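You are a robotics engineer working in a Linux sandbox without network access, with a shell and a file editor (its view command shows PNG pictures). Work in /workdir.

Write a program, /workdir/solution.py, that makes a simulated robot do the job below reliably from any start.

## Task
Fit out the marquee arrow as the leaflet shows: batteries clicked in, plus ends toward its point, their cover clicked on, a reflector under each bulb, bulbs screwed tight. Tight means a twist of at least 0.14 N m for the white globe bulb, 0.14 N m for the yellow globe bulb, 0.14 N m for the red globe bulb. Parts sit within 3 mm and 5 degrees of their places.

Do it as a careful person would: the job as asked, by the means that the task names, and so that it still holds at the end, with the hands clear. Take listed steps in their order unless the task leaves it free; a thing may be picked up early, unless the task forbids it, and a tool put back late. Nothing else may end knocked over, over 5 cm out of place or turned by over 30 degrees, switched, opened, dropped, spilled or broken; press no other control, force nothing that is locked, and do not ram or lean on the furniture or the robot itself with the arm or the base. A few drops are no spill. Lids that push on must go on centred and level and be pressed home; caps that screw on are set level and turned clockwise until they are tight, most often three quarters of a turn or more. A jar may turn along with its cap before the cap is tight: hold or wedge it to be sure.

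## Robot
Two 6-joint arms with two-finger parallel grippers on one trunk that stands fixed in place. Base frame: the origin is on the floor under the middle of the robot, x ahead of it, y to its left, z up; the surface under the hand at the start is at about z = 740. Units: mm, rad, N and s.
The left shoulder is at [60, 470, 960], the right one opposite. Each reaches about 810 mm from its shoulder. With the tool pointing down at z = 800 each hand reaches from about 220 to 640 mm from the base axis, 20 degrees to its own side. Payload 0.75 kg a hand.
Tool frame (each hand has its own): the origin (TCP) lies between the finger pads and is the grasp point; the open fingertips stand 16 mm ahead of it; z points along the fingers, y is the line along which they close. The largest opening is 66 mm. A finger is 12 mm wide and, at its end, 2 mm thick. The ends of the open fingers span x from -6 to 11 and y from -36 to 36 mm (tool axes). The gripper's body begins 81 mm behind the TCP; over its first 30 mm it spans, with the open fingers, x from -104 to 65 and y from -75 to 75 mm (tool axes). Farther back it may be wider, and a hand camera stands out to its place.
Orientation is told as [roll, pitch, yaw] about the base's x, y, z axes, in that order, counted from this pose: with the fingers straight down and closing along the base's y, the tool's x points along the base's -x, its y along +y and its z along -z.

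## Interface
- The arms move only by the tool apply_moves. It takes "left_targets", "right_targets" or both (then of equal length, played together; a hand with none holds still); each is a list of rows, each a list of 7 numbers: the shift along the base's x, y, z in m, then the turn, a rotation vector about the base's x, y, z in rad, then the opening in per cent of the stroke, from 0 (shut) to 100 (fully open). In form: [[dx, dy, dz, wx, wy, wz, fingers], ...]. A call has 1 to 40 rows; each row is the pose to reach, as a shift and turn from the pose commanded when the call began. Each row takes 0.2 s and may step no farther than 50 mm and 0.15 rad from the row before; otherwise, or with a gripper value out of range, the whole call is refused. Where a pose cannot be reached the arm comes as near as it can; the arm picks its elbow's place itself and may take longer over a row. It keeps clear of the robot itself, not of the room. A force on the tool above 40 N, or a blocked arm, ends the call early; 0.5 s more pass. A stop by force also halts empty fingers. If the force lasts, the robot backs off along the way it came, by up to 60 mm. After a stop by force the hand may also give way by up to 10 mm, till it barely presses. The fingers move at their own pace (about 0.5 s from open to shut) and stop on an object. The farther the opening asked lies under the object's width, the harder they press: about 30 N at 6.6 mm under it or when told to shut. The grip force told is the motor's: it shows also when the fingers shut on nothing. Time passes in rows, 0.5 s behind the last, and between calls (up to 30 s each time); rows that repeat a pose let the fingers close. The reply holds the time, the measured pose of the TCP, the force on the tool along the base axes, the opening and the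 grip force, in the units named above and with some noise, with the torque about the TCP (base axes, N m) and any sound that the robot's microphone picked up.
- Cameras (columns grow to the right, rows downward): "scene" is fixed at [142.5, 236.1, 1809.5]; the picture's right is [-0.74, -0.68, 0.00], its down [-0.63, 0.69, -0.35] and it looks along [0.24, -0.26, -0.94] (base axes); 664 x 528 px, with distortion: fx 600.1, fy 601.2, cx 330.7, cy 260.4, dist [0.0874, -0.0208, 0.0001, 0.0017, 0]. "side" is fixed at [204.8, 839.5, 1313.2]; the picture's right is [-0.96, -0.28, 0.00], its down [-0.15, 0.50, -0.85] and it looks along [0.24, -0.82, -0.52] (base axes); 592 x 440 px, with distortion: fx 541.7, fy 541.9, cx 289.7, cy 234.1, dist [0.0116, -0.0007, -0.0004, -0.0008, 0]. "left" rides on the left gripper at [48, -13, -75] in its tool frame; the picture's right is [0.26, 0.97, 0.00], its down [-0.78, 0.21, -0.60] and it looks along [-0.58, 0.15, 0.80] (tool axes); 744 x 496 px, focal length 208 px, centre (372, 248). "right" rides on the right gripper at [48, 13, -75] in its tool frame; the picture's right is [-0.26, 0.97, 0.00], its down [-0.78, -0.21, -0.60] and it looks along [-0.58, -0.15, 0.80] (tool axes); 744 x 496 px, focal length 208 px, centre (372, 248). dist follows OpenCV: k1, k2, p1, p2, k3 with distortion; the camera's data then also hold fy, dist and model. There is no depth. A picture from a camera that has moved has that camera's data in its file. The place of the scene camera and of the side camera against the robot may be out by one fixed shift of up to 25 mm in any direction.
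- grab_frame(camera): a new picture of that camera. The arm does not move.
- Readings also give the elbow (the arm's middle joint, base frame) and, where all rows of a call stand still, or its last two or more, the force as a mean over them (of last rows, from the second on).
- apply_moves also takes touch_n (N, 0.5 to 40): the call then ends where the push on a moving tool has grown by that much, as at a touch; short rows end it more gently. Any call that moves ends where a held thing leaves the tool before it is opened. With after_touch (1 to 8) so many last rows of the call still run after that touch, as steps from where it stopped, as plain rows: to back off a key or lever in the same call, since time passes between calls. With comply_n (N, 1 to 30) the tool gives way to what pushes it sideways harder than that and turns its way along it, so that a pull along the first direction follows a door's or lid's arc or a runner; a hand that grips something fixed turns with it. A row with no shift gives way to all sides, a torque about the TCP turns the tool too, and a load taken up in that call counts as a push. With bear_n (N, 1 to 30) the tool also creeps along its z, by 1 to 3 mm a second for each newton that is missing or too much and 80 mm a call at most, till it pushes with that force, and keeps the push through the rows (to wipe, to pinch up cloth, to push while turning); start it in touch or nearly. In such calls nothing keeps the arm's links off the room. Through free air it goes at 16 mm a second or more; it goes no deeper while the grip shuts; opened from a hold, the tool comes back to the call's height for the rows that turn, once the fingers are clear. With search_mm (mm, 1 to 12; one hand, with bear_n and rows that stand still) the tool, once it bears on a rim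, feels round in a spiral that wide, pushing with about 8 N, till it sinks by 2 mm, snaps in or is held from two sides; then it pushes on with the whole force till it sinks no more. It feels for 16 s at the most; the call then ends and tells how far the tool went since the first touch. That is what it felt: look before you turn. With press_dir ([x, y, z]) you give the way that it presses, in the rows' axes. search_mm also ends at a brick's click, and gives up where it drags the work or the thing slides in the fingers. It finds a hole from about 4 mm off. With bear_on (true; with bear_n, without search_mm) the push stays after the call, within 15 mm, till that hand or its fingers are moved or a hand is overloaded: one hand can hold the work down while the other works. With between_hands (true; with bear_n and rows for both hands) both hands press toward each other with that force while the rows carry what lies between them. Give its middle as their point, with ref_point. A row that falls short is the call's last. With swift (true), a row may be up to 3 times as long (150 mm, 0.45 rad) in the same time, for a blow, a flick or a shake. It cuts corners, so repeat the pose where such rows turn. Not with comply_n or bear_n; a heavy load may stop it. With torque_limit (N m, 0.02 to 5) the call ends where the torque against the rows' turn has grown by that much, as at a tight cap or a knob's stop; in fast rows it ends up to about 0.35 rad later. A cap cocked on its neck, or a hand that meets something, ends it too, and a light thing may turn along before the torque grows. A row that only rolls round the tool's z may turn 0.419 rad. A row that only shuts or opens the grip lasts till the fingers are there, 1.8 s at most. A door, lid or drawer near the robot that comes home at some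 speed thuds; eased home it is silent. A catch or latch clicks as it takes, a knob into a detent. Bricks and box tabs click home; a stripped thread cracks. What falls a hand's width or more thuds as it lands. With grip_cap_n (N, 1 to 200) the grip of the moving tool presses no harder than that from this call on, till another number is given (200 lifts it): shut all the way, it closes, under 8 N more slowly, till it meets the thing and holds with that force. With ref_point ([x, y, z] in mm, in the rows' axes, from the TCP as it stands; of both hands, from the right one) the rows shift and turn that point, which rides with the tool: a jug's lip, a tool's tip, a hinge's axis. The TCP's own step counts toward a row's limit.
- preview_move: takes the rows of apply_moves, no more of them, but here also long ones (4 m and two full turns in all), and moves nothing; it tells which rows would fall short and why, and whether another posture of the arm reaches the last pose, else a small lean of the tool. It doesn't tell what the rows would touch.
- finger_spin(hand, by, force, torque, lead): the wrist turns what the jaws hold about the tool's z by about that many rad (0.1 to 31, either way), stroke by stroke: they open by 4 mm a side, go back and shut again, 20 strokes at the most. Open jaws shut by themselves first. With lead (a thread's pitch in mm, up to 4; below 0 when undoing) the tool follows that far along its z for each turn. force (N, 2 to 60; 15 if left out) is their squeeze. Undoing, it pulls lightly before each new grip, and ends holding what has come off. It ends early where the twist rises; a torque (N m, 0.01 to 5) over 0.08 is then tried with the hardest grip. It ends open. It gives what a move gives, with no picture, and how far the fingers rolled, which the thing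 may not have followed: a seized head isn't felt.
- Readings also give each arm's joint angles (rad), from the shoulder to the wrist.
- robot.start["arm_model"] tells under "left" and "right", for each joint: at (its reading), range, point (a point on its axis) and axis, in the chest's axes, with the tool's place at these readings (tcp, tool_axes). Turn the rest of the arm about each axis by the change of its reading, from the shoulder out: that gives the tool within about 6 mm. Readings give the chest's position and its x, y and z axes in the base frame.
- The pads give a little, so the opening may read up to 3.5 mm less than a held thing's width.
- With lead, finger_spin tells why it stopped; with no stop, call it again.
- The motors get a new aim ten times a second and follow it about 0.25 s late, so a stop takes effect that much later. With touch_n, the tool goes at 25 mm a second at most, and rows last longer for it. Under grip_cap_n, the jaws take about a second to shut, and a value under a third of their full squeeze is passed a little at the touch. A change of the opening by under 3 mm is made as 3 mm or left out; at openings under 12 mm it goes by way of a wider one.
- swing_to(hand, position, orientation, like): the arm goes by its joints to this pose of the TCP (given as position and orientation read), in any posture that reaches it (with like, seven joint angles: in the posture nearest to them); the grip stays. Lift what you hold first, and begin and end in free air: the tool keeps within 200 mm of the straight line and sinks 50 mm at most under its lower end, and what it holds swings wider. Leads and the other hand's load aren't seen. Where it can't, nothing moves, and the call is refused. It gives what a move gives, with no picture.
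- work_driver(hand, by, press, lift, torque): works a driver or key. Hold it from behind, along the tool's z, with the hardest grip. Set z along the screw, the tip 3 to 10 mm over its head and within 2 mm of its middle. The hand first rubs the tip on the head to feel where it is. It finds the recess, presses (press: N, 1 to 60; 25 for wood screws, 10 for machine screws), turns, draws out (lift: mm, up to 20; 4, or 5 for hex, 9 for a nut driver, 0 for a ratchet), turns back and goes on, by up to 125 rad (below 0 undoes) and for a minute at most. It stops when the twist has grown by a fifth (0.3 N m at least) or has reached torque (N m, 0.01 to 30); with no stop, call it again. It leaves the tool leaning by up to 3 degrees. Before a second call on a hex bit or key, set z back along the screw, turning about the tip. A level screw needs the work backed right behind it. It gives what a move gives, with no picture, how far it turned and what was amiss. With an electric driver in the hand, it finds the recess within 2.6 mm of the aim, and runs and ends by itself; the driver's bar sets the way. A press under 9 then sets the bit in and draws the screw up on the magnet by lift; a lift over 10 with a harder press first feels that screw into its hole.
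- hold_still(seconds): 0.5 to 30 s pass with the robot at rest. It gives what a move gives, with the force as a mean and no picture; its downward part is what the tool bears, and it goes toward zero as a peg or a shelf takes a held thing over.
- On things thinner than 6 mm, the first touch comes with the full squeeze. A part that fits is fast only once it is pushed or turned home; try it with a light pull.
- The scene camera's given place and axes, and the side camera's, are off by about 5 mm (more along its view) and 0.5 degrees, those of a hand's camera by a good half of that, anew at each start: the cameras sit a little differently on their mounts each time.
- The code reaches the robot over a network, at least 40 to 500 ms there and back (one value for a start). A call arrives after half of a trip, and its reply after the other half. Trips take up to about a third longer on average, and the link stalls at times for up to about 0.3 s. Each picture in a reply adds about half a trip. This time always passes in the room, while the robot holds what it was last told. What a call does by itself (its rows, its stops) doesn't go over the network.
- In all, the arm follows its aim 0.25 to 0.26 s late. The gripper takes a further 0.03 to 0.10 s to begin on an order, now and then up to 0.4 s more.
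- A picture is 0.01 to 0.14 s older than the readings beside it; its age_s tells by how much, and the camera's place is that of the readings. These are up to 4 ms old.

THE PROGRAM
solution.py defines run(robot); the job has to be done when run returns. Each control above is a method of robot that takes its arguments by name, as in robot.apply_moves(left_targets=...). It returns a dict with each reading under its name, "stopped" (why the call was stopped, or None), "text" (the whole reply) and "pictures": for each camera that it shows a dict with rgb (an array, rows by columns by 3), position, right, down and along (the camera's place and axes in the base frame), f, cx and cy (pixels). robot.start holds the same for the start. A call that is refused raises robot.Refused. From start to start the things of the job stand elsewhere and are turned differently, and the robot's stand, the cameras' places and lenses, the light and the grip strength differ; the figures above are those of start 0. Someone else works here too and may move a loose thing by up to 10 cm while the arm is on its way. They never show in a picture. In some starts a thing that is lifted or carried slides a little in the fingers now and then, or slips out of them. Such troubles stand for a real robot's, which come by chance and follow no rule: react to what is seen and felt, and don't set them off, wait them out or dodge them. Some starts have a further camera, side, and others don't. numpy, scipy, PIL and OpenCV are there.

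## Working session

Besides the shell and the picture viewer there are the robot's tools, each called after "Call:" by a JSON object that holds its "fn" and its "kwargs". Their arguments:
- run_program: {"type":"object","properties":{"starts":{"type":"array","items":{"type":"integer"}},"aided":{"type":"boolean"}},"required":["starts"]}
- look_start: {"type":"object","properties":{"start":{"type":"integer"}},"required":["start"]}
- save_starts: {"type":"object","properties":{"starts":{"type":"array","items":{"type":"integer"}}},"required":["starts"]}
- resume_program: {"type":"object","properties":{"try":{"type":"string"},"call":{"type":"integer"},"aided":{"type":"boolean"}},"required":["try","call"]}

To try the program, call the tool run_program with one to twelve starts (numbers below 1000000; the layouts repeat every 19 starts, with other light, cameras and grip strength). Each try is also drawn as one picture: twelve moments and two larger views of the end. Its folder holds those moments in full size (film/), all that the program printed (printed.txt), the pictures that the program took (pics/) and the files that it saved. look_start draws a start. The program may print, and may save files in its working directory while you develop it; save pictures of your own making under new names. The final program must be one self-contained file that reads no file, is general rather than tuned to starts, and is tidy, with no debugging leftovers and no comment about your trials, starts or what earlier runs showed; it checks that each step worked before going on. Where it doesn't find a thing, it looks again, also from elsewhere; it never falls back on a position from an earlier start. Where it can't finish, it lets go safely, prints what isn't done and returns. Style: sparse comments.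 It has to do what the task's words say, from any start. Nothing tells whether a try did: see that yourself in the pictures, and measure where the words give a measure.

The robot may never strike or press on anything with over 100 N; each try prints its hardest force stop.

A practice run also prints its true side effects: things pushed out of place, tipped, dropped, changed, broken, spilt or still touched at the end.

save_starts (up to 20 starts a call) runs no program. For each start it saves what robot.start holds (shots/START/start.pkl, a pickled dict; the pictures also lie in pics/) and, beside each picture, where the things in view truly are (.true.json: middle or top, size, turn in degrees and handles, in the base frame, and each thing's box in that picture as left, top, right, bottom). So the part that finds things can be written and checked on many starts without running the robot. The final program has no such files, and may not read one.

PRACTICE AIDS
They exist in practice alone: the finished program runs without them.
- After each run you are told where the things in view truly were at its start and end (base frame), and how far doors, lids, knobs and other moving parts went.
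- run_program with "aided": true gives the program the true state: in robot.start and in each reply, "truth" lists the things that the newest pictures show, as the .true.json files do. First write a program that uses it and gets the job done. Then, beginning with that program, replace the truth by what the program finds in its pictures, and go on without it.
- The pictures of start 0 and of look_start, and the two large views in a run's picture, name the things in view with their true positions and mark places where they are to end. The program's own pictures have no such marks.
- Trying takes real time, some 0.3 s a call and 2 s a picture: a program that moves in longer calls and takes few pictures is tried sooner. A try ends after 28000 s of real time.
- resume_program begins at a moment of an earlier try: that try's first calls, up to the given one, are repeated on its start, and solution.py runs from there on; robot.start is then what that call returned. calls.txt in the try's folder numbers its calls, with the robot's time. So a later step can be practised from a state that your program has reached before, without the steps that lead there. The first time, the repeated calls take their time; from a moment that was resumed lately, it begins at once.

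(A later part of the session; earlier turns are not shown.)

```bash
cd /workdir; cat src/g_hand.py
```

```text
# ---------------------------------------------------------------- handling

# point: the part's point that lies on the pads, at pad. rest: the height of its origin on the ground.
# Heights over its seat: at rim a part that misses is caught; it is lowered toward aim; below through it has entered.
Kind = namedtuple('Kind', 'model point pad width squeeze rest rim aim through turns')
KINDS = {'battery': Kind(battery_model, vec(0, 0, 0), vec(3, 0, 12), 14, 200, 7, 14, 7, 14.5, [0]),
         'cover': Kind(cover_model, vec(0, 0, 15), vec(3, 0, 12), 10, 200, 0, 7, 4, 6.2, [0, math.pi]),
         'reflector': Kind(reflector_model, vec(0, 0, 16), vec(2.5, 0, 8), 48, 12, 0, 18.5, 13, 15.5, ROUND)}
KINDS.update(dict.fromkeys(BULBS, Kind(bulb_model, vec(0, 0, 0), vec(0, 0, 5), 40, 15, 18.5, 11.8, 7.9, 10.4, -ROUND)))
LYING_TILT, MOST_SLANT, TURN_STEP, LIFT = math.radians(69), 0.68, 0.14, 28
NO_FORCE = np.zeros(3)
ORIENTATIONS = [pointing([0, 0, 0], yaw, lean).R @ rot([roll, 0, 0]) for yaw in np.radians(np.arange(0, 360, 15))
                for lean in (0, 0.15, -0.15, 0.3, -0.3, 0.45, -0.45, 0.58, -0.58, 0.68, -0.68, 0.8, -0.8, 0.92, -0.92) for roll in (0, 0.3, -0.3)]
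WALL_GRIPS = [Pose(point - WALL / 2 * out + 9 * UP, R).shifted(R @ vec(-3, 0, -16) + 5 * abs(lean) * UP)
              for a, b, along, out in walls() for way in (1, -1) for lean in (0, 0.3, -0.3, 0.5, -0.5)
              for R in [pointing(a, heading(way * along), lean).R]
              for point in np.linspace(a + 20 * along, b - 20 * along, int(norm(b - a) / 14))]


def slant(tool):
    return angle(tool.R[:, 2], -UP)


def central(grip):
    """Whether a wall grip is near enough to the arrow's middle to take most of its weight."""
    return norm((grip.p - WEIGHT_CENTRE)[:2]) < 75


def placements(held, seat):
    """Tool poses for a held part in a seat, for each turn of it that fits."""
    return [seat * Pose([0, 0, 0], rot_z(turn)) * held.pose.inv for turn in KINDS[held.kind].turns]


def best(options, complaint):
    """The thing of least cost among (cost, thing) pairs."""
    if not options:
        raise Trouble(complaint)
    return min(options, key=lambda option: option[0])[1]


class Hand(Arm):
    """An arm that handles the parts on a bench. What it holds has its pose in the tool frame."""

    bench = None

    def park(self):
        goal = pointing([270, 560 * self.side, 1000], 0.2 * self.side)
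        if norm(self.tool.p - goal.p) > 40:
            self.travel(goal)

    def travel(self, goal, opening=None):
        """Goes up, across and down to a pose, no higher than it has to."""
        start, level = self.tool, TABLE

        def raised(pose):
            return pose.shifted(UP * max(0, level - pose.p[2]))

        if self.bench:
            points = gripper_points(round(max(self.width, opening or 0)))
            if self.held:
                points = np.vstack([points, self.held.surface])
            poses = [start] + [self.chain.pose(q) for q in self.line(self.q, goal, 12.0)]
            room = headroom(widened(self.bench.heights(), 10), poses, points)
            level = max(pose.p[2] - gap for pose, gap in zip(poses, room)) + 8
        goals = [raised(start)] * int(level > start.p[2] + 2) + [raised(goal)] + [goal] * int(level > goal.p[2])
        self.move(*goals, opening=opening)

    def rate(self, poses, heights, opening):
        """For each pose a cost that grows as room gets scarce; infinite if it is blocked or out of reach."""
        costs = np.array([0.0 if self.reaches(pose, 3) else np.inf for pose in poses])
        usable = np.flatnonzero(costs == 0)
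        if len(usable):
            for margin, cost in ((2, np.inf), (5, 0.5), (9, 0.15)):
                room = headroom(widened(heights, margin), [poses[k] for k in usable], gripper_points(round(opening)))
                costs[usable[room < 0]] += cost
        for k in usable:
            costs[k] += 0.02 * abs(self.chain.joints(poses[k])[5]) + 0.01 * max(0, self.chain.span(poses[k]) - 570)
        return costs

    def see_arrow(self, view):
        """Corrects the arrow's pose from a picture."""
        view = view.past(self.held) if self.held else view
        bench, model, spread = self.bench, arrow_model(self.bench.filled), [6, 6, 1, 0.003, 0.003, 0.04]
        fit = Fit([view], model, bench.arrow, spread, (10, 6, 4, 3, 2))
        if fit.score < 0.55:
            P('arrow weak', fit.score, fit.count)  #D
            pivot = Pose(self.tool.p)
            guesses = [pivot * Pose([x, y, 0], rot_z(turn)) * pivot.inv * bench.arrow
                       for x, y in itertools.product((-9, 0, 9), repeat=2) for turn in (-0.08, 0, 0.08)]
            fits = [Fit([view], model, guess, spread, (18, 12, 8, 5, 3, 2)) for guess in guesses]
            fit = max([fit] + fits, key=lambda fit: fit.count)
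        P('arrow', fit.pose.minus(bench.arrow) * [1, 1, 1, 1e3, 1e3, 1e3], fit.score, fit.count)  #D
        if fit.score < 0.45 or fit.count < 30:
            raise Trouble('the arrow is not where it was')
        bench.arrow = flat(*state_of(fit.pose), ARROW_FOOT)
        return fit.pose

    def holds(self, name):
        return abs(self.width - KINDS[name].width + 1.7) < 3.5

    def see_held(self, view):
        """Corrects the held part's pose in the hand."""
        held, kind = self.held, KINDS[self.held.kind]
        if not self.holds(held.kind):
            raise Trouble(f'the {held.kind} is not between the fingers')
        point = held.pose(kind.point)
        turns = (0,) if held.kind in BULBS else (0, 0.12, -0.12, 0.25, -0.25, 0.4, -0.4)
        guesses = [Pose(point * [1, 0, 1], rot_y(turn)) * held.pose.shifted(-point) for turn in turns]
        views, spread = [view.within(self.tool)], [2, 0.5, 2, 0.04, 0.08, 0.04]
        fit = Fit(views, kind.model, guesses[0], spread, (5, 3, 2, 2))
        wider = locate(views, kind.model, guesses, disc(8)[:, [0, 2, 1]], spread)
        fit = wider if wider.count > 1.15 * fit.count + 2 else fit
        if held.kind in BULBS and axis_scores(views, fit.pose.p, fit.pose.R.T[2:])[0] < -3:
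            axis = AXES[np.argmax(axis_scores(views, fit.pose.p) + 4 * AXES @ fit.pose.R[:, 2])]
            fit = Fit(views, kind.model, Pose(fit.pose.p, turn_onto(UP, axis)), spread, (5, 3, 2, 2))
        P('held', fit.pose.p, fit.pose.R[:, 2], 'moved', fit.pose.minus(held.pose) * [1, 1, 1, 1e3, 1e3, 1e3], fit.score, fit.count)  #D
        if fit.score < 0.4:
            raise Trouble(f'the {held.kind} is not seen in the hand')
        held.pose = fit.pose
        if held.kind == 'battery':
            held.pose = Pose(fit.pose.p, framed(fit.pose.R[:, 2], UP))

    # Taking a part

    def inspect(self, part):
        """Finds a loose part's exact pose from above it."""
        kind, pose = KINDS[part.kind], part.pose
        guesses = [pose.nudged(vec(0, 0, rise, 0, 0, turn)) for rise in (0, 5, -5, 11, 17)
                   for turn in ((0,) if part.kind == 'reflector' else (0, 0.09, -0.09, 0.18, -0.18))]
        fit = locate([self.look()], kind.model, guesses, disc(12), [4, 4, 3, 0.03, 0.03, 0.08])
        P('inspect', part.kind, fit.pose.p, fit.pose.R[:, 2], 'from', fit.pose.p - pose.p, fit.score, fit.count, tb(part.kind, pose.p))  #D
        if fit.score < 0.5 or fit.count < 15:
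            raise Missing(part)
        part.pose = fit.pose
        if part.kind == 'battery':
            part.pose = Pose(fit.pose.p, framed(fit.pose.R[:, 2], -UP))

    def inspect_bulb(self, part):
        """Finds a bulb's globe and, from several sides unless it stands in the rack, its axis."""
        bench, views, centre, axis = self.bench, [], part.pose.p, np.zeros(3)
        ray = (centre - part.eye) / (centre - part.eye)[2]
        guesses = [Pose(centre + ray * (z - centre[2])) for z in TABLE + np.arange(18, 64, 6)]
        for _ in range(4):
            poses = [Pose(centre + 62 * UP - 5 * R[:, 2], R) for R in ORIENTATIONS]
            eyes = np.array([pose(self.mount.p) for pose in poses])
            costs = self.rate(poses, bench.heights(), STROKE) + [slant(pose) ** 2 for pose in poses]
            costs += 3 * np.maximum(0, unit(eyes - centre) @ axis - 0.2)
            if views:
                costs -= np.min([np.linalg.norm(eyes - view.pose.p, axis=1) for view in views], 0) / 70
            self.travel(best([option for option in zip(costs, poses) if option[0] < 9], 'a bulb is out of reach'), STROKE)
            view = self.look()
            fit = locate([view], globe_model, guesses, disc(6 if views else 12), [4, 4, 4, 0.01, 0.01, 0.01])
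            P('globe', fit.pose.p, 'from', fit.pose.p - centre, fit.score, fit.count, tb(part.kind, centre))  #D
            if fit.score < 0.5 or fit.count < 12:
                raise Missing(part)
            centre = centre if views else fit.pose.p
            view.pose = view.pose.shifted(centre - fit.pose.p)
            views.append(view)
            part.pose, ground = Pose(centre), bench.ground_at(centre)
            guesses = [Pose(centre + z * UP) for z in (0, 3, -3)]
            if bench.racked(centre):
                return
            scores = axis_scores(views, centre)
            axis, score = AXES[np.argmax(scores)], scores.max()
            P('axis', axis, math.degrees(angle(axis, UP)), score)  #D
            if views[1:] and (score > 5 * len(views) + 2 or (score > 9 and len(views) == 4)):
                guess = Pose(centre, turn_onto(UP, axis))
                part.pose = Fit(views, bulb_model, guess, [1, 1, 1, 0.08, 0.08, 0.08], (3, 2, 2)).pose
                return
            axis = axis * (score > 6)
        if centre[2] - ground < 28:
            raise Trouble('the base of a bulb is not seen')

    def grasps(self, part, depth=1.0):
        """Costs and tool poses for gripping a loose part, with the fingertips reaching that share of their usual depth."""
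        kind, axes = KINDS[part.kind], part.pose.R
        if part.kind in BULBS:
            turns = [R for R in ORIENTATIONS if abs(R[:, 1] @ axes[:, 2]) < 0.72]
        else:
            level = axes @ LYING.R.T if part.kind == 'battery' else axes
            turns = [level @ pointing(UP, yaw, lean).R for lean in (0, 0.15, -0.15, 0.3, -0.3, 0.45, -0.45)
                     for yaw in (ROUND[::2] if part.kind == 'reflector' else (0, math.pi))]
        pad = vec(*kind.pad[:2], FINGERTIP - depth * (FINGERTIP - kind.pad[2]))
        poses = [Pose(part.pose(kind.point) - R @ pad, R) for R in turns]
        costs = self.rate(poses, self.bench.heights(part), kind.width + 12)
        costs += [4 * max(0, abs(R[:, 1] @ axes[:, 2]) - 0.35) for R in turns]
        return [(cost + slant(pose) ** 2, pose) for cost, pose in zip(costs, poses) if cost < np.inf]

    def grasp_aside(self, part):
        """The best grasp for laying a part down elsewhere; a bulb that has its base up is to come down on its side."""
        options = [(cost + 3 * (1 - depth), tool) for depth in (1, 0.7, 0.4) for cost, tool in self.grasps(part, depth)]
        if not options:
            raise Missing(part, 'cannot be gripped')
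        if part.kind in BULBS:
            options = [(cost + 4 * max(0, angle(-part.pose.R[:, 2], tool.R[:, 2]) - 1.7), tool) for cost, tool in options]
        return best(options, None)

    def placings(self, held, seat, heights):
        """Costs and tool poses for a held part in a seat."""
        kind, poses = KINDS[held.kind], placements(held, seat)
        clear = UP * (kind.rim + 6) * (held.kind == 'battery')
        return self.rate([pose.shifted(clear) for pose in poses], heights, kind.width + 8), poses

    def grasp_for(self, part, seat):
        """The best grasp from which a part can go straight into its seat, or None."""
        heights, options = self.bench.heights(part), []
        for cost, tool in self.grasps(part):
            held = Part(part.kind, tool.inv * part.pose)
            if part.kind in BULBS:
                base = -held.pose.R[:, 2]
                if angle(base, UP) > MOST_SLANT or abs(base[1]) > 0.4 or (base[0] < 0.1 and angle(part.pose.R[:, 2], UP) > 0.1):
                    continue
                cost += 1.5 * angle(base, UP) ** 2 + 0.5 * abs(base[1])
            options.append((cost, tool, held))
        found, holds = [], set()
        for cost, tool, held in sorted(options, key=lambda option: option[0]):
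            if found and cost > min(total for total, _ in found):
                break
            hold = tuple((held.pose.R[:, 2] * 12).round())
            if hold in holds:
                continue
            holds.add(hold)
            if part.kind in BULBS:
                extra = 0 if len(self.stroke(held, seat, heights)) > 5 else np.inf
            else:
                extra = self.placings(held, seat, heights)[0].min()
            found += [(cost + extra, tool)] * bool(extra < np.inf)
        return best(found, None) if found else None

    def take(self, part, k):
        """Picks a part up; tells whether it is held so that it can go into seat k."""
        kind, seat = KINDS[part.kind], self.bench.arrow * self.bench.seat(part.kind, k)
        opening = kind.width + 14

        def choose():
            tool = self.grasp_for(part, seat)
            return tool or self.grasp_aside(part), tool is not None

        if part.kind in BULBS:
            self.inspect_bulb(part)
        else:
            self.travel(self.grasp_aside(part).shifted(40 * UP), STROKE)
            self.inspect(part)
        if any(part.near(self.bench.arrow * self.bench.seat(name, n), 8) for name, n in self.bench.fitted
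               if name == part.kind or {name, part.kind} <= set(BULBS)):
            raise Missing(part, 'that was seen is fitted already')
        if part.kind != 'cover' and part.near(seat, 6) and (part.kind in BULBS or angle(part.pose.R[:, 2], seat.R[:, 2]) < 0.1):
            self.bench.begun = part.kind, k
            raise Trouble(f'the {part.kind} is in its seat already')
        tool, direct = choose()
        P('grasp', tool.p, 'slant', slant(tool), 'axis in hand', tool.R.T @ part.pose.R[:, 2], direct)  #D
        self.travel(tool.shifted(40 * UP), opening)
        self.move(tool.shifted(8 * UP))
        fit = Fit([self.look()], kind.model, part.pose, [3, 3, 2, 0.02, 0.02, 0.02], (6, 4, 3, 2))
        P('near', fit.pose.p - part.pose.p, fit.score, fit.count)  #D
        if fit.score < 0.4:
            raise Missing(part)
        tool, part.pose = tool.shifted(fit.pose.p - part.pose.p), fit.pose
        self.move(tool, pace=12.0)
        self.settle(tool, 1.3, 6)
        P('settled', self.tool.minus(tool)[:3])  #D
        self.grip(0, kind.squeeze)
        P('gripped', self.width, self.reply[self.name + '_grasp_force'], self.tool.minus(tool)[:3])  #D
        self.bench.loose.remove(part)
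        if not self.holds(part.kind):
            self.grip(opening)
            raise Trouble(f'the fingers missed the {part.kind}')
        self.held = Part(part.kind, self.tool.inv * part.pose)
        if part.kind in BULBS and angle(part.pose.R[:, 2], UP) < 0.5 and not self.bench.racked(part.pose.p):
< truncated lines 272-383 >
...      for _ in range(8):
            near, hold = tool is not None, self.held.pose.R[:, 2]
            if near:
                self.move(tool.shifted((kind.rim + 3) * UP), pace=15.0)
            else:
                tool = self.placing(self.bench.arrow * local)
                self.travel(tool.shifted((kind.rim + 14) * UP))
            view = self.look()
            self.see_held(view)
            seat = Pose(self.see_arrow(view)(local.p), self.bench.arrow.R @ local.R)
            tool = min(placements(self.held, seat), key=lambda pose: norm(pose.minus(tool)[3:]))
            if angle(hold, self.held.pose.R[:, 2]) > 0.12 or not self.reaches(tool, -5):
                self.move(self.tool.shifted(12 * UP))
                tool = None
            elif near:
                return seat, tool
        raise Awkward(f'the {self.held.kind} keeps sliding in the fingers')

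    def entries(self, k):
        """Lowers the held part at seat k, again and again round the aim; yields whenever it gets past the rim."""
        kind, tool = KINDS[self.held.kind], None
        for n in range(21):
            beside = rot_z(2.4 * n)[:, 0] * 0.55 * math.sqrt(max(0, n - 2))
            if n % 3 == 0 or not tool:
                seat, tool = self.approach(k, tool)
            else:
                self.move(tool.shifted(beside + (kind.rim + 2) * UP), pace=12.0)
            self.settle(tool.shifted(beside + (kind.rim + 2) * UP), 0.6, 3)
            self.move(tool.shifted(beside + kind.aim * UP), pace=4.0, force=NO_FORCE)
            P('peck', n, self.bench.arrow.R.T @ (self.tool(self.held.pose.p) - seat.p), self.force)  #D
            if self.over(seat) < kind.through:
                yield seat, tool.shifted(beside)
                self.move(self.tool.shifted((kind.rim + 10) * UP))
                tool = None
        raise Awkward(f'the {self.held.kind} does not go in')

    def over(self, seat):
        """The held part's height over its seat."""
        return (self.tool(self.held.pose.p) - seat.p)[2]

    def press(self, tool, most):
        """Presses down at a pose's place, harder and harder; tells whether something clicks home."""
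        self.clicked = False
        for force in range(4, most + 1, 4):
            if not self.clicked:
                self.bear(self.chain.joints(Pose([*tool.p[:2], self.tool.p[2]], tool.R)), -force * UP)
                P('press', force, self.tool.p - tool.p, self.force, self.clicked)  #D
        self.relax()
        return self.clicked

    def click_on(self, k):
        for _, tool in self.entries(k):
            if self.press(tool, 32):
                return self.let_go(6)

    def lay_in(self, k):
        """Lays the held battery level in its slot; a pinch is too weak to press it home for certain."""
        for seat, tool in self.entries(k):
            for _ in range(4):
                if self.press(tool, 8):
                    return self.let_go(5)
                self.see_held(self.look())
                rise = (self.tool.R @ self.held.pose.R)[2, 2]
                P('lying', rise, self.over(seat), self.bench.arrow.R.T @ (self.tool(self.held.pose.p) - seat.p))  #D
                if abs(rise) < 0.07 and self.over(seat) < 8.8:
                    self.bench.begun = 'battery', k
                    return self.let_go(5)
                # An end that is caught on the slot's wall tips up; the nub at the plus end is caught lower down.
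                tool = tool.shifted(seat.R[:, 2] * (1.2 if rise < -0.035 else -1.2))
                eased = Pose([*tool.p[:2], self.tool.p[2] + 2.5], tool.R)
                for _ in range(2):
                    self.move(eased, pace=6.0, force=NO_FORCE)
                self.move(eased.shifted(-4 * UP), pace=4.0, force=NO_FORCE)

    def hover(self, name, k, opening):
        """Goes to just over the part in a seat, turning the hand as little as it can."""
        above = Part(name, (self.bench.arrow * self.bench.seat(name, k)).shifted(24 * UP))
        options = [(cost + norm(pose.minus(self.tool)[3:]), pose) for cost, pose in self.grasps(above)]
        tool = best(options, f'the seat of the {name} is out of reach')
        self.travel(tool, opening)
        return tool

    def push_home(self, name, k):
        """Presses a battery that lies in its slot down with the fingertips until it clicks."""
        bench, kind = self.bench, KINDS[name]
        tool = self.hover(name, k, kind.width + 10)
        seat = self.see_arrow(self.look()) * bench.seat(name, k)
        self.grip(4)
        tool = tool.shifted(seat.p + kind.rest * UP - tool([kind.pad[0], 0, FINGERTIP]))
        self.settle(tool.shifted(9 * UP), 1.0)
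        self.move(tool.shifted(4 * UP), pace=4.0, force=NO_FORCE)
        if not self.press(tool, 32) and (self.tool.p - tool.p)[2] > 1.2:
            bench.begun = None
            raise Trouble('the battery does not click in')

    def set_in(self, k):
        seat, _ = next(self.entries(k))
        self.move(self.tool.shifted((0.5 - self.over(seat)) * UP), pace=6.0, force=NO_FORCE)
        P('set', self.tool(self.held.pose.p) - seat.p, self.force)  #D
        if self.over(seat) > 4:
            raise Trouble('the reflector sticks on its socket')
        self.bench.begun = 'reflector', k
        self.let_go()

    def check_seat(self, name, k):
        """Makes sure, by one of some pictures, that a reflector or a bulb sits in its place."""
        bench, model = self.bench, globe_model if name in BULBS else seated_reflector_model
        if norm(self.tool.p - bench.arrow(bench.seat(name, k).p)) > 60:
            self.hover(name, k, STROKE)
        for rise, turn in ((30, 0), (10, 0.6), (10, 0.6)):
            self.move(Pose(self.tool.p + rise * UP, self.tool.R @ rot_z(-turn * np.sign(self.q[5]))))
            view = self.look()
            seat = self.see_arrow(view) * bench.seat(name, k)
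            fit = Fit([view], model, seat, [2, 2, 3, 0.06, 0.06, 0.06], (5, 3, 2, 2))
            P('seated', name, k, fit.pose.minus(seat) * [1, 1, 1, 1e3, 1e3, 1e3], fit.score, fit.count, tb(name, seat.p))  #D
            if fit.score > 0.36 and norm(fit.pose.p - seat.p) < 2.8 and angle(fit.pose.R[:, 2], UP) < 0.08:
                return
        bench.begun = bench.begun if name in BULBS else None
        raise Trouble(f'the {name} is not in its seat')

    # Screwing a bulb in

    def stroke(self, held, seat, heights):
        """The longest run of tool poses that turns a held bulb clockwise in its socket."""
        costs, poses = self.placings(held, seat, heights)
        runs = [[]]
        for cost, pose in zip(np.tile(costs, 2), poses * 2):
            if cost == np.inf:
                runs.append([])
            else:
                runs[-1].append(pose)
        return max(runs, key=len)[:len(poses) - 3]

    def helix(self, way, lead):
        """Joint rows that turn the held bulb about the upright as far as there is room, rising by lead each turn."""
        start, heights = self.tool, widened(self.bench.heights(), 2)
        axis, rows = Pose(start(self.held.pose.p)), [self.q]
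        while len(rows) < 45:
            turned = TURN_STEP * len(rows)
            pose = axis * Pose(UP * lead * turned / (2 * math.pi), rot_z(way * turned)) * axis.inv * start
            q = self.chain.joints(pose)
            blocked = headroom(heights, [pose], gripper_points(KINDS[self.held.kind].width + 8))[0] < 0
            if blocked or not self.reaches(pose, -5) or np.abs(q - rows[-1]).max() > 0.5:
                break
            rows.append(q)
        return rows[1:]

    def turn(self, push):
        """One clockwise stroke from where the tool is; tells whether a rising twist ended it."""
        rows = self.helix(-1, -PITCH)
        if not rows:
            raise Trouble('there is no room to turn the bulb')
        before = self.q[5], self.tool(self.held.pose.p)  #D
        stopped = self.follow(rows, force=-push * UP, torque_limit=0.2)
        P('turn', len(rows) * TURN_STEP, self.q[5] - before[0], self.tool(self.held.pose.p) - before[1], self.force, self.torque, self.width)  #D
        if stopped and 'torque' not in stopped:
            raise Trouble(stopped)
        return bool(stopped)

    def regrip(self, name, k, squeeze):
        """Takes a bulb that stands in its socket from above, at a stroke's start; tells how high it stands."""
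        bench, kind = self.bench, KINDS[name]
        run = self.stroke(Part(name, Pose(kind.pad, DOWNWARD)), bench.arrow * bench.seat(name, k), bench.heights())
        tool = best([(0, pose) for pose in run[:1]], 'the socket is out of reach').shifted(6 * UP)
        if slant(self.tool) > 0.04 or norm(self.tool.p - tool.p) > 9:
            self.move(self.tool.shifted(40 * UP))
            self.travel(tool.shifted(40 * UP), kind.width + 14)
            self.move(tool)
        else:
            self.follow([np.r_[self.q[:5], self.chain.joints(tool)[5]]])
        view = self.look()
        seat = self.see_arrow(view) * bench.seat(name, k)
        fit = locate([view], globe_model, [seat.shifted(z * UP) for z in range(0, 13, 2)], disc(2), [2, 2, 2, 0.01, 0.01, 0.01])
        P('regrip', fit.pose.p - seat.p, fit.score, fit.count, tb(name, seat.p))  #D
        if fit.score < 0.5:
            bench.begun = None
            raise Trouble('the bulb is not in its socket')
        centre = vec(*seat.p[:2], fit.pose.p[2])
        self.settle(tool.shifted(centre - tool(kind.pad)), 0.8, 3)
        self.grip(0, squeeze)
        self.held = Part(name, self.tool.inv * Pose(centre))
        return centre[2] - seat.p[2]

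    def start_thread(self, k):
        next(self.entries(k))
        self.bench.begun = self.held.kind, k
        try:
            self.turn(3.5)
        finally:
            self.let_go(16)

    def screw_home(self, name, k):
        """Turns a bulb that stands in its socket, stroke by stroke, until it is down and tight."""
        squeeze, idle = KINDS[name].squeeze, [0.1]
        for _ in range(9):
            height, start = self.regrip(name, k, squeeze), self.q[5]
            try:
                resists = self.turn(3.0 if height > THREAD - 1 else 0.5) or self.torque[2] > 0.22
                height -= (self.q[5] - start) * PITCH / (2 * math.pi)
                if not resists:
                    idle.append(self.torque[2])
                elif height < 2 and self.tighten(np.median(idle)):
                    return
                squeeze += 4 * (height < -1 and squeeze < 25)
            finally:
                self.let_go(16)
        raise Trouble('the bulb does not get tight')

    def tighten(self, idle):
        """Twists on until the fingers slide or the torque is far over what the wrist needs by itself."""
        twists = [self.torque[2] - idle]
        while twists[-1] < 0.29 and len(twists) < 12 and self.aim[5] < self.chain.limits[5, 1] - 0.03:
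            self.send([self.aim + vec(0, 0, 0, 0, 0, 0.012)] * 2)
            twists.append(self.torque[2] - idle)
        P('tighten', np.array(twists), idle, self.q[5])  #D
        return np.mean(twists[-3:] if twists[-1] < 0.29 else twists[-1]) > 0.23

    # Sliding the arrow

    def pull(self, arrows):
        """The best grip on a wall for sliding the arrow through these poses: merit, grip and the poses it serves."""
        bench, points = self.bench, gripper_points(14)
        loads = [drag_load(before, after) for before, after in zip(arrows, arrows[1:])]
        grips = [grip for grip in WALL_GRIPS if self.reaches(arrows[0] * grip, 6)]
        if not grips:
            return 0, None, []
        costs = self.rate([arrows[0] * grip for grip in grips], bench.heights(walls=False), 14)
        around, options = widened(bench.heights(arrow=False), 4), [(0, None, [])]
        # Feet that are off the table catch on its edge unless their end of the arrow is raised.
        hanging = lifted(OUTLINE, 0)[bench.overhang(state_of(arrows[0])) > SAFE_OVERHANG + 15] - WEIGHT_CENTRE
        for cost, grip in zip(costs, grips):
            tools, levers = [arrows[0] * grip], []
            for arrow, (force, moment) in zip(arrows[1:] if cost < np.inf else [], loads):
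                lever = 0 if central(grip) else abs(moment - np.cross(grip.p, force)[2])
                tool = arrow * grip
                if (np.maximum(np.array(levers + [lever]) - 60, 0).sum() > 120 or not self.reaches(tool, 6)
                        or abs(self.chain.joints(tool)[5] - self.chain.joints(tools[-1])[5]) > 1):
                    break
                tools.append(tool)
                levers.append(lever)
            if levers:
                count = int(np.argmin(np.r_[headroom(around, tools[1:], points) > 0, False]))
                merit = count / (1 + np.mean(levers) / 200 + 0.3 * cost + 0.3 * slant(grip))
                catches = len(hanging) and not (central(grip) and hanging.mean(0) @ (grip.p - WEIGHT_CENTRE) > 0)
                options.append((merit / (1 + 9 * catches), grip, arrows[1:count + 1]))
        return max(options, key=lambda option: option[0])

    def raise_by(self, rise):
        """Lifts a load by about so many mm; tells the force that it takes."""
        start = self.tool
        for weight in (6, 8, 9.5, 11):
            self.move(start.shifted(rise * UP), pace=6.0, force=weight * UP)
            P('raise', weight, (self.tool.p - start.p)[2], self.force)  #D
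            if (self.tool.p - start.p)[2] > rise / 3:
                break
        return weight

    def slide(self, grip, arrows):
        """Pinches a wall and slides the arrow through the poses; near its middle, the wall is raised a little."""
        bench = self.bench
        self.travel((bench.arrow * grip).shifted(30 * UP), 30)
        self.see_arrow(self.look())
        tool = bench.arrow * grip
        self.move(tool.shifted(15 * UP), opening=14)
        self.move(tool, pace=12.0)
        self.settle(tool, 1.5)
        self.grip(0)
        P('pinch', self.width, self.tool.minus(tool)[:3], tb('arrow'))  #D
        if not 0.3 < self.width < 6:
            self.grip(14)
            raise Trouble('the fingers missed the wall')
        grip = bench.arrow.inv * self.tool
        rise, weight, drag = (7, self.raise_by(7), 1.2) if central(grip) else (0, -1.5, 3.5)
        rows = [self.chain.joints(arrow * grip.shifted(rise * UP), 3.0) for arrow in arrows]
        forces = [drag * after.R @ drag_load(before, after)[0] + weight * UP for before, after in zip([bench.arrow] + arrows, arrows)]
        stopped = self.follow(rows, force=forces)
        P('slid', weight, self.tool.minus(arrows[-1] * grip), self.force, self.torque, self.width)  #D
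        bench.arrow = flat(*state_of(self.tool * grip.inv), ARROW_FOOT)
        if rise:
            self.move(bench.arrow * grip, pace=4.0, force=NO_FORCE)
        self.let_go(12)
        self.move(self.tool.shifted(45 * UP))
        if stopped:
            raise Trouble(stopped)
```

```bash
cd /workdir; sed -n 268,386p src/g_hand.py
```

```text
            self.grip(opening)
            raise Trouble(f'the fingers missed the {part.kind}')
        self.held = Part(part.kind, self.tool.inv * part.pose)
        if part.kind in BULBS and angle(part.pose.R[:, 2], UP) < 0.5 and not self.bench.racked(part.pose.p):
            self.work_loose()
        else:
            self.move(self.tool.shifted(LIFT * UP))
        self.see_held(self.look())
        return direct

    def work_loose(self):
        """Twists a bulb to and fro as it rises: outside the rack it stands upright only if its base is wedged."""
        def tray_seen():
            return Fit([self.look()], tray_model(TRAYS['right']), self.bench.trays['right'], [3, 3, 0.5, 1e-3, 1e-3, 0.02]).score

        start, before, turned = self.tool, tray_seen(), 0
        for way in (1, -1) * 8:
            rows = self.helix(way, 3.0) if turned < 20 else []
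            turned += TURN_STEP * len(rows)
            stopped = rows and self.follow(rows, force=1.5 * UP)
            P('loosen', turned, self.tool.p, self.torque[2]) if rows else None  #D
            if stopped:
                raise Trouble(stopped)
        self.move(start.shifted(LIFT * UP))
        P('tray', before, tray_seen())  #D
        if before > 0.5 and tray_seen() < 0.4 * before:
            self.move(start, pace=12.0, force=NO_FORCE)
            self.let_go(14)
            raise Trouble('the tray comes up with the bulb')

    # Putting it in or down

    def let_go(self, wider=8):
        opening, self.held = min(self.width + wider, STROKE), None
        self.relax()
        for _ in range(3):
            self.grip(opening)
            if self.width > opening - 2:
                return
        raise Trouble('the fingers do not open')

    def back_off(self):
        """Rises a little; what does not come along is let go."""
        if self.width < 0.3:
            self.held = None
        try:
            self.move(self.tool.shifted(30 * UP))
        except Trouble:
            self.let_go(20)
            self.move(self.tool.shifted(30 * UP))

    def layings(self):
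        """Tool poses that lay the held part on free ground, the handiest first; and how it then lies."""
        bench, held, kind = self.bench, self.held, KINDS[self.held.kind]
        heights = bench.heights()
        free = (widened(heights, 44) + widened(-heights, 44) < 1) & (bench.inside > 40) & (heights < TRAY_FLOOR + 0.5)
        room = np.minimum(cv2.distanceTransform(np.uint8(heights < TRAY_RIM + 1), cv2.DIST_L2, 5) * PIXEL, 70)
        tolls = np.linalg.norm(GRID - self.tool.p[:2], axis=-1) - 60 * (heights - TABLE) - 12 * room + np.where(free, 0, np.inf)
        resting = LYING_TILT if held.kind in BULBS else math.pi / 2 * (held.kind == 'battery')
        surface, fingers = held.surface, gripper_points(kind.width + 12)
        turns = []
        for R in ORIENTATIONS:
            low = (surface @ R[2]).min()
            fall = max(0, low + 1.5 - (fingers @ R[2] - MARGIN * np.linalg.norm(fingers, axis=1)).min())
            turns.append((2 * abs(angle(R @ held.pose.R[:, 2], UP) - resting) + fall / 10, R, low - fall))
        least = min(turn[0] for turn in turns)
        turns = [turn for turn in turns if turn[0] < least + 0.4]
        while tolls.min() < np.inf:
            spot = GRID[np.unravel_index(np.argmin(tolls), tolls.shape)]
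            tolls[np.linalg.norm(GRID - spot, axis=-1) < 50] = np.inf
            poses = [Pose([*(spot - R[:2] @ held.pose.p), bench.ground_at(spot) - low], R) for _, R, low in turns]
            costs = self.rate(poses, heights, kind.width + 12) + [turn[0] + slant(pose) ** 2 for turn, pose in zip(turns, poses)]
            ways = set()
            for k in np.argsort(costs)[:np.isfinite(costs).sum()]:
                pose = poses[k] * held.pose
                way = heading(pose.R[:, 2]) * (resting > 0)
                if round(way / 0.5) not in ways:
                    ways.add(round(way / 0.5))
                    pose = Pose(pose.p, rot_z(way) @ rot_y(resting)) if held.kind in BULBS else pose
                    yield poses[k], Part(held.kind, pose, pose.p + UP)

    def put_down(self, seat=None):
        """Lays the held part down, if it can so that it can be taken for its seat even should it roll a little."""
        options = []
        for tool, part in itertools.islice(self.layings(), 40 if seat else 1):
            base, good = Pose(part.pose([0, 0, -BULB_LENGTH])), 0
            for roll in (0, 0.2, -0.2) if seat else ():
                if not self.grasp_for(Part(part.kind, base * Pose([0, 0, 0], rot_z(roll)) * base.inv * part.pose), seat):
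                    break
                good += 1
            options.append((-good, (tool, part)))
            if good == 3:
                break
        tool, part = best(options, f'there is no room to put the {self.held.kind} down')
        P('put down', tool.p, slant(tool), (tool.R @ self.held.pose.R)[:, 2], len(options), min(cost for cost, _ in options))  #D
        self.travel(tool.shifted(20 * UP))
        self.move(tool, pace=12.0, force=NO_FORCE)
        self.let_go(14)
        self.move(self.tool.shifted(40 * UP))
        self.bench.loose.append(part)

    def placing(self, seat):
        """The tool's best pose for putting the held part in a seat."""
        heights = self.bench.heights()
        if self.held.kind in BULBS:
            options = [(0, pose) for pose in self.stroke(self.held, seat, heights)[:1]]
        else:
            options = [option for option in zip(*self.placings(self.held, seat, heights)) if option[0] < np.inf]
        if not options:
            raise Awkward(f'the {self.held.kind} cannot be put in as it is held')
        return best(options, None)

    def approach(self, k, tool=None):
        """Brings the held part just over seat k; the seat's pose and the tool's pose for it, as pictures have them."""
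        kind, local = KINDS[self.held.kind], self.bench.seat(self.held.kind, k)
        for _ in range(8):
            near, hold = tool is not None, self.held.pose.R[:, 2]
            if near:
                self.move(tool.shifted((kind.rim + 3) * UP), pace=15.0)
```

```bash
cd /workdir; cat src/h_job.py
```

```text
# ----------------------------------------------------------------- the job

STEPS = ([('battery', k) for k in range(3)] + [('cover', 0)] + [('reflector', k) for k in range(5)]
         + [(BULBS[k], k) for k in range(4, -1, -1)])
# Views of the arrow for calibration: place on the arrow, height, yaw, lean and roll.
CALIBRATION_VIEWS = [(0, 0, 900, 0, 0.3, 0), (60, -30, 865, 0.9, 0.1, 0.15), (-70, 20, 855, -0.9, 0.15, -0.15),
                     (0, 40, 845, 0.3, 0.55, 0.2), (40, 0, 845, -0.5, 0.4, -0.3), (-30, -30, 835, 0, 0, 0)]
GREY_RING = np.vstack([segment(a + 22 * out, b + 22 * out, out, 12, None)[0] for a, b, _, out in walls()])


class Job:
    def __init__(self, robot):
        self.robot, self.bench, self.scene_pose = robot, None, None
        self.steps, self.refuted = STEPS, []
        self.hands = [Hand(robot, name) for name in ('left', 'right')]

    @property
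    def remaining(self):
        return [step for step in self.steps if not self.bench or step not in self.bench.fitted]

    def scene(self):
        view = View(self.robot.grab_frame(camera='scene')['pictures']['scene'])
        view.pose = self.scene_pose or view.pose
        return view

    def park(self, but=None):
        for hand in self.hands:
            if hand is not but:
                hand.park()

    # Getting to know the table

    def calibrate(self, hand, calibration):
        shoulder, good = hand.chain.base.p, 0
        for k, (u, v, z, yaw, lean, roll) in enumerate(CALIBRATION_VIEWS):
            point = lifted(calibration.arrow(calibration.x)([u, v, 0])[:2], z)
            out = unit((point - shoulder) * [1, 1, 0])
            tool = Pose(point, rot(out * roll) @ pointing(point, heading(out) + yaw, lean).R)
            while hand.chain.span(tool) > hand.SPAN - 5:
                tool = tool.shifted(-10 * out)
            hand.move(tool)
            view = hand.look()
            if k < 3:
                calibration.add_fingers(view)
            good += calibration.add_arrow(view)
        hand.move(hand.tool.shifted(80 * UP))
        hand.park()
        P('calibrated', hand.name, good, len(calibration.fingers))  #D
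        return good >= 4

    def set_up(self):
        self.park()
        for _ in range(4):
            before = find_arrow(self.scene())
            if not before:
                continue
            calibration = Calibration(self.hands, before.pose)
            if not all(self.calibrate(hand, calibration) for hand in self.hands):
                continue
            view = self.scene()
            after = find_arrow(view)
            if after and np.abs(view.project(after.pose(RIM)) - view.project(before.pose(RIM))).max() < 1.5:
                break
        else:
            raise Trouble('the arrow is not found')
        arrow = calibration.arrow(calibration.x)
        self.scene_pose = view.pose = arrow * after.pose.inv * view.pose
        survey = Survey(view, arrow(GREY_RING))
        trays = {name: survey.tray(name) for name in TRAYS}
        if not all(trays.values()):
            raise Trouble('the trays are not found')
        self.bench = Bench(arrow, trays, survey.clutter())
        for hand in self.hands:
            hand.bench = self.bench
        P('arrow', state_of(arrow), tb('arrow'))  #D
        self.list_parts(survey)

    def survey(self, view):
        bench = self.bench
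        return Survey(view, lifted(GRID[(widened(bench.heights(), 10) == TABLE) & (bench.inside > -40)], TABLE))

    def sighted(self, survey, name):
        """Parts of a kind in a picture, set on the ground that lies under them."""
        bench, eye = self.bench, survey.view.pose.p
        for score, pose in survey.things(name):
            def on_ray(z):
                return pose.p + (pose.p - eye) * (z - pose.p[2]) / (pose.p - eye)[2]

            ground = bench.ground_at(pose.p)
            if name in BULBS:
                racked = bench.ground_at(on_ray(IN_RACK)) == RACK_TOP
                pose = Pose(on_ray(IN_RACK if racked else min(ground, RACK_TOP) + KINDS[name].rest))
            else:
                ground = ground if ground != TRAY_RIM else TRAY_FLOOR
                pose = Pose([*on_ray(ground + 9)[:2], ground + KINDS[name].rest], pose.R @ (LYING.R if name == 'battery' else np.eye(3)))
            if ground <= RACK_TOP and sample(bench.inside, cells([pose.p]))[0] > -170:
                model = globe_model if name in BULBS else KINDS[name].model
                outline = Fit([survey.view], model, pose, [3, 3, 0.5, 0.01, 0.01, 0.08], (3, 2, 2)).score
                misses = sum(part.kind == name and part.near(pose, 20) for part in self.refuted)
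                yield Part(name, pose, eye, 0.6 * score + 0.4 * outline - 0.15 * misses)

    def list_parts(self, survey, keep=False):
        """Notes the likeliest places of the parts that are still to be fitted."""
        bench = self.bench
        busy = bool(bench.begun) or any(hand.held for hand in self.hands)
        wanted = [name for name, _ in self.remaining[busy:]]
        seats = list(bench.filled) + [('cover', 0)] * ('battery' in wanted)
        seated = [Part(name, bench.arrow * bench.seat(name, k)) for name, k in seats]
        found = bench.loose * keep + [part for name in set(wanted) for part in self.sighted(survey, name)]
        bench.loose = []
        for part in sorted(found, key=lambda part: -part.score):
            alike = [other for other in seated if other.kind == part.kind or (other.kind, part.kind) == ('reflector', 'white')]
            if (not any(part.in_line(other.pose, 14) for other in alike) and not any(part.near(other.pose, 28) for other in bench.loose)
                    and sum(other.kind == part.kind for other in bench.loose) < wanted.count(part.kind)):
                bench.loose.append(part)
                P('listed', part.kind, part.pose.p.round(), part.score, tb(part.kind, part.pose.p))  #D

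    def look_again(self):
        """Finds the arrow, the trays and the loose parts anew in the scene camera's picture."""
        self.park()
        view = self.scene()
        self.find_arrow(view)
        survey = self.survey(view)
        trays = {name: survey.tray(name) for name in TRAYS}
        if all(tray and norm(tray.p - self.bench.trays[name].p) < 150 for name, tray in trays.items()):
            P('trays', *[tray.minus(self.bench.trays[name])[[0, 1, 5]] for name, tray in trays.items()])  #D
            self.bench.set_trays(trays)
        self.list_parts(survey)

    def find_arrow(self, view):
        fit = find_arrow(view, self.bench.filled, (8, 8, 0.3, 0.001, 0.001, 0.05))
        P('scene arrow', fit and (state_of(fit.pose), fit.score), 'had', state_of(self.bench.arrow), tb('arrow'))  #D
        if fit:
            self.bench.arrow = flat(*state_of(fit.pose), ARROW_FOOT)

    def search(self, name):
        """A loose part of a kind; if none is known, it is looked for from the scene camera and the hands."""
        bench = self.bench
        strips = [(hand, y * hand.side) for hand in self.hands[::-1 if name in BULBS else 1] for y in (330, 110, 550)]
        for look in [None, 'scene'] + strips:
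            if look == 'scene':
                self.look_again()
            elif look:
                hand, y = look
                self.park(but=hand)
                hand.travel(pointing([430, y, 1030], -hand.side * math.pi / 2), None if hand.held else STROKE)
                self.list_parts(self.survey(hand.look()), keep=True)
            parts = [part for part in bench.loose if part.kind == name]
            likely = [(self.distance(self.hand_for(part), part) - 2000 * min(part.score, 0.68), part)
                      for part in parts if part.score > 0.52]
            if likely:
                return best(likely, None)
        return best([(-part.score, part) for part in parts], f'no {name} is found')

    # The work

    @staticmethod
    def distance(hand, part):
        return norm((part.pose.p - hand.chain.base.p)[:2])

    def hand_for(self, part):
        usual = self.hands[part.kind not in ('battery', 'reflector')]
        return min(self.hands, key=lambda hand: (self.distance(hand, part) > 700, hand is not usual))

    def need(self, name, k, hand=None):
        """Which hand has to reach which point of the arrow, and from how far it can."""
        hand = hand or self.hands[name not in ('battery', 'reflector')]
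        return hand, self.bench.seat(name, k).p, 645 if name == 'reflector' else 574

    def arrange(self, needs):
        """Slides the arrow until the first need is met or, with none, until it is back in its place."""
        bench = self.bench
        for _ in range(12):
            state = state_of(bench.arrow)
            if bench.serves(state, *needs[0][:2], needs[0][2] + 10) if needs else bench.at_home(state, 32):
                return
            routes = Routes(bench)
            corners = routes.toward([bench.serves(routes.states, *need) for need in needs] + [bench.at_home(routes.states, 20)])
            way = [np.linspace(a, b, int(norm((b - a) * Routes.LEVER) / 9) + 2)[1:] for a, b in zip(corners, corners[1:])]
            arrows = [bench.arrow] + [flat(*state, ARROW_FOOT) for leg in way for state in leg]
            hand, (_, grip, served) = max(((hand, hand.pull(arrows)) for hand in self.hands), key=lambda o: o[1][0])
            P('route', np.array(corners).round(2).tolist(), hand.name, grip and (grip.p, slant(grip)), len(served), len(arrows) - 1)  #D
            if not served:
                break
            self.park(but=hand)
            hand.slide(grip, served)
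            hand.park()
            self.find_arrow(self.scene())
        raise Trouble('the arrow cannot be slid where it is needed')

    def needs(self, hand=None):
        return [self.need(*self.remaining[0], hand)] + [self.need(*step) for step in self.remaining[1:]]

    def fetch(self, name, k):
        """The hand that holds a part for a seat, the right way round."""
        for _ in range(4):
            part = self.search(name)
            hand = self.hand_for(part)
            self.arrange(self.needs(hand))
            self.park(but=hand)
            if hand.take(part, k):
                return hand
            hand.put_down(self.bench.arrow * self.bench.seat(name, k))
        raise Trouble(f'the {name} cannot be taken the right way round')

    def fit(self):
        bench, (name, k) = self.bench, self.remaining[0]
        if bench.begun:
            hand = self.need(name, k)[0]
            self.arrange(self.needs())
            self.park(but=hand)
        else:
            hand = next((hand for hand in self.hands if hand.held), None) or self.fetch(name, k)
            {'battery': hand.lay_in, 'cover': hand.click_on, 'reflector': hand.set_in}.get(name, hand.start_thread)(k)
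        if bench.begun and name == 'battery':
            hand.push_home(name, k)
        elif bench.begun:
            if name in BULBS:
                hand.screw_home(name, k)
            hand.check_seat(name, k)
        bench.fitted.add((name, k))
        bench.begun, self.refuted = None, []

    def recover(self, lay_down):
        """Gets the hands clear after a step went wrong, and looks at the table again."""
        for hand in self.hands:
            if hand.held or hand.tool.p[2] < 900:
                hand.back_off()
            if hand.held and (lay_down or not hand.holds(hand.held.kind)):
                hand.put_down(self.bench.arrow * self.bench.seat(*self.remaining[0]))
        self.look_again()

    def insist(self, action, *arguments):
        last = None
        for attempt in range(9):
            try:
                if last:
                    self.recover(lay_down=isinstance(last, Awkward) or attempt % 2 == 0)
                return action(*arguments)
            except Trouble as trouble:
                print('Trying again:', trouble)
                P('TROUBLE', trouble)  #D
                checkpoint(self, 'trouble')  #D
                last = trouble
                if isinstance(trouble, Missing):
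                    self.refuted.append(trouble.part)
                    if trouble.part.kind in BULBS and attempt > 1:
                        self.steps = sorted(self.steps, key=lambda step: step[0] == trouble.part.kind)
        raise last

    def work(self):
        if not self.bench:
            self.set_up()
        while self.remaining:
            checkpoint(self, self.remaining[0])  #D
            self.insist(self.fit)
        checkpoint(self, 'home')  #D
        self.insist(self.arrange, [])

    def leave(self):
        for hand in self.hands:
            try:
                if hand.held:
                    hand.put_down()
                hand.park()
            except Trouble as trouble:
                print(f'The {hand.name} hand could not be cleared: {trouble}')


def run(robot):
    job = Job(robot)
    try:
        job.work()
    except Trouble as trouble:
        print(f'Not finished ({trouble}). Not done:', ', '.join(f'{name} {k + 1}' for name, k in job.remaining) or 'the arrow is not back in its place')
    job.leave()
```

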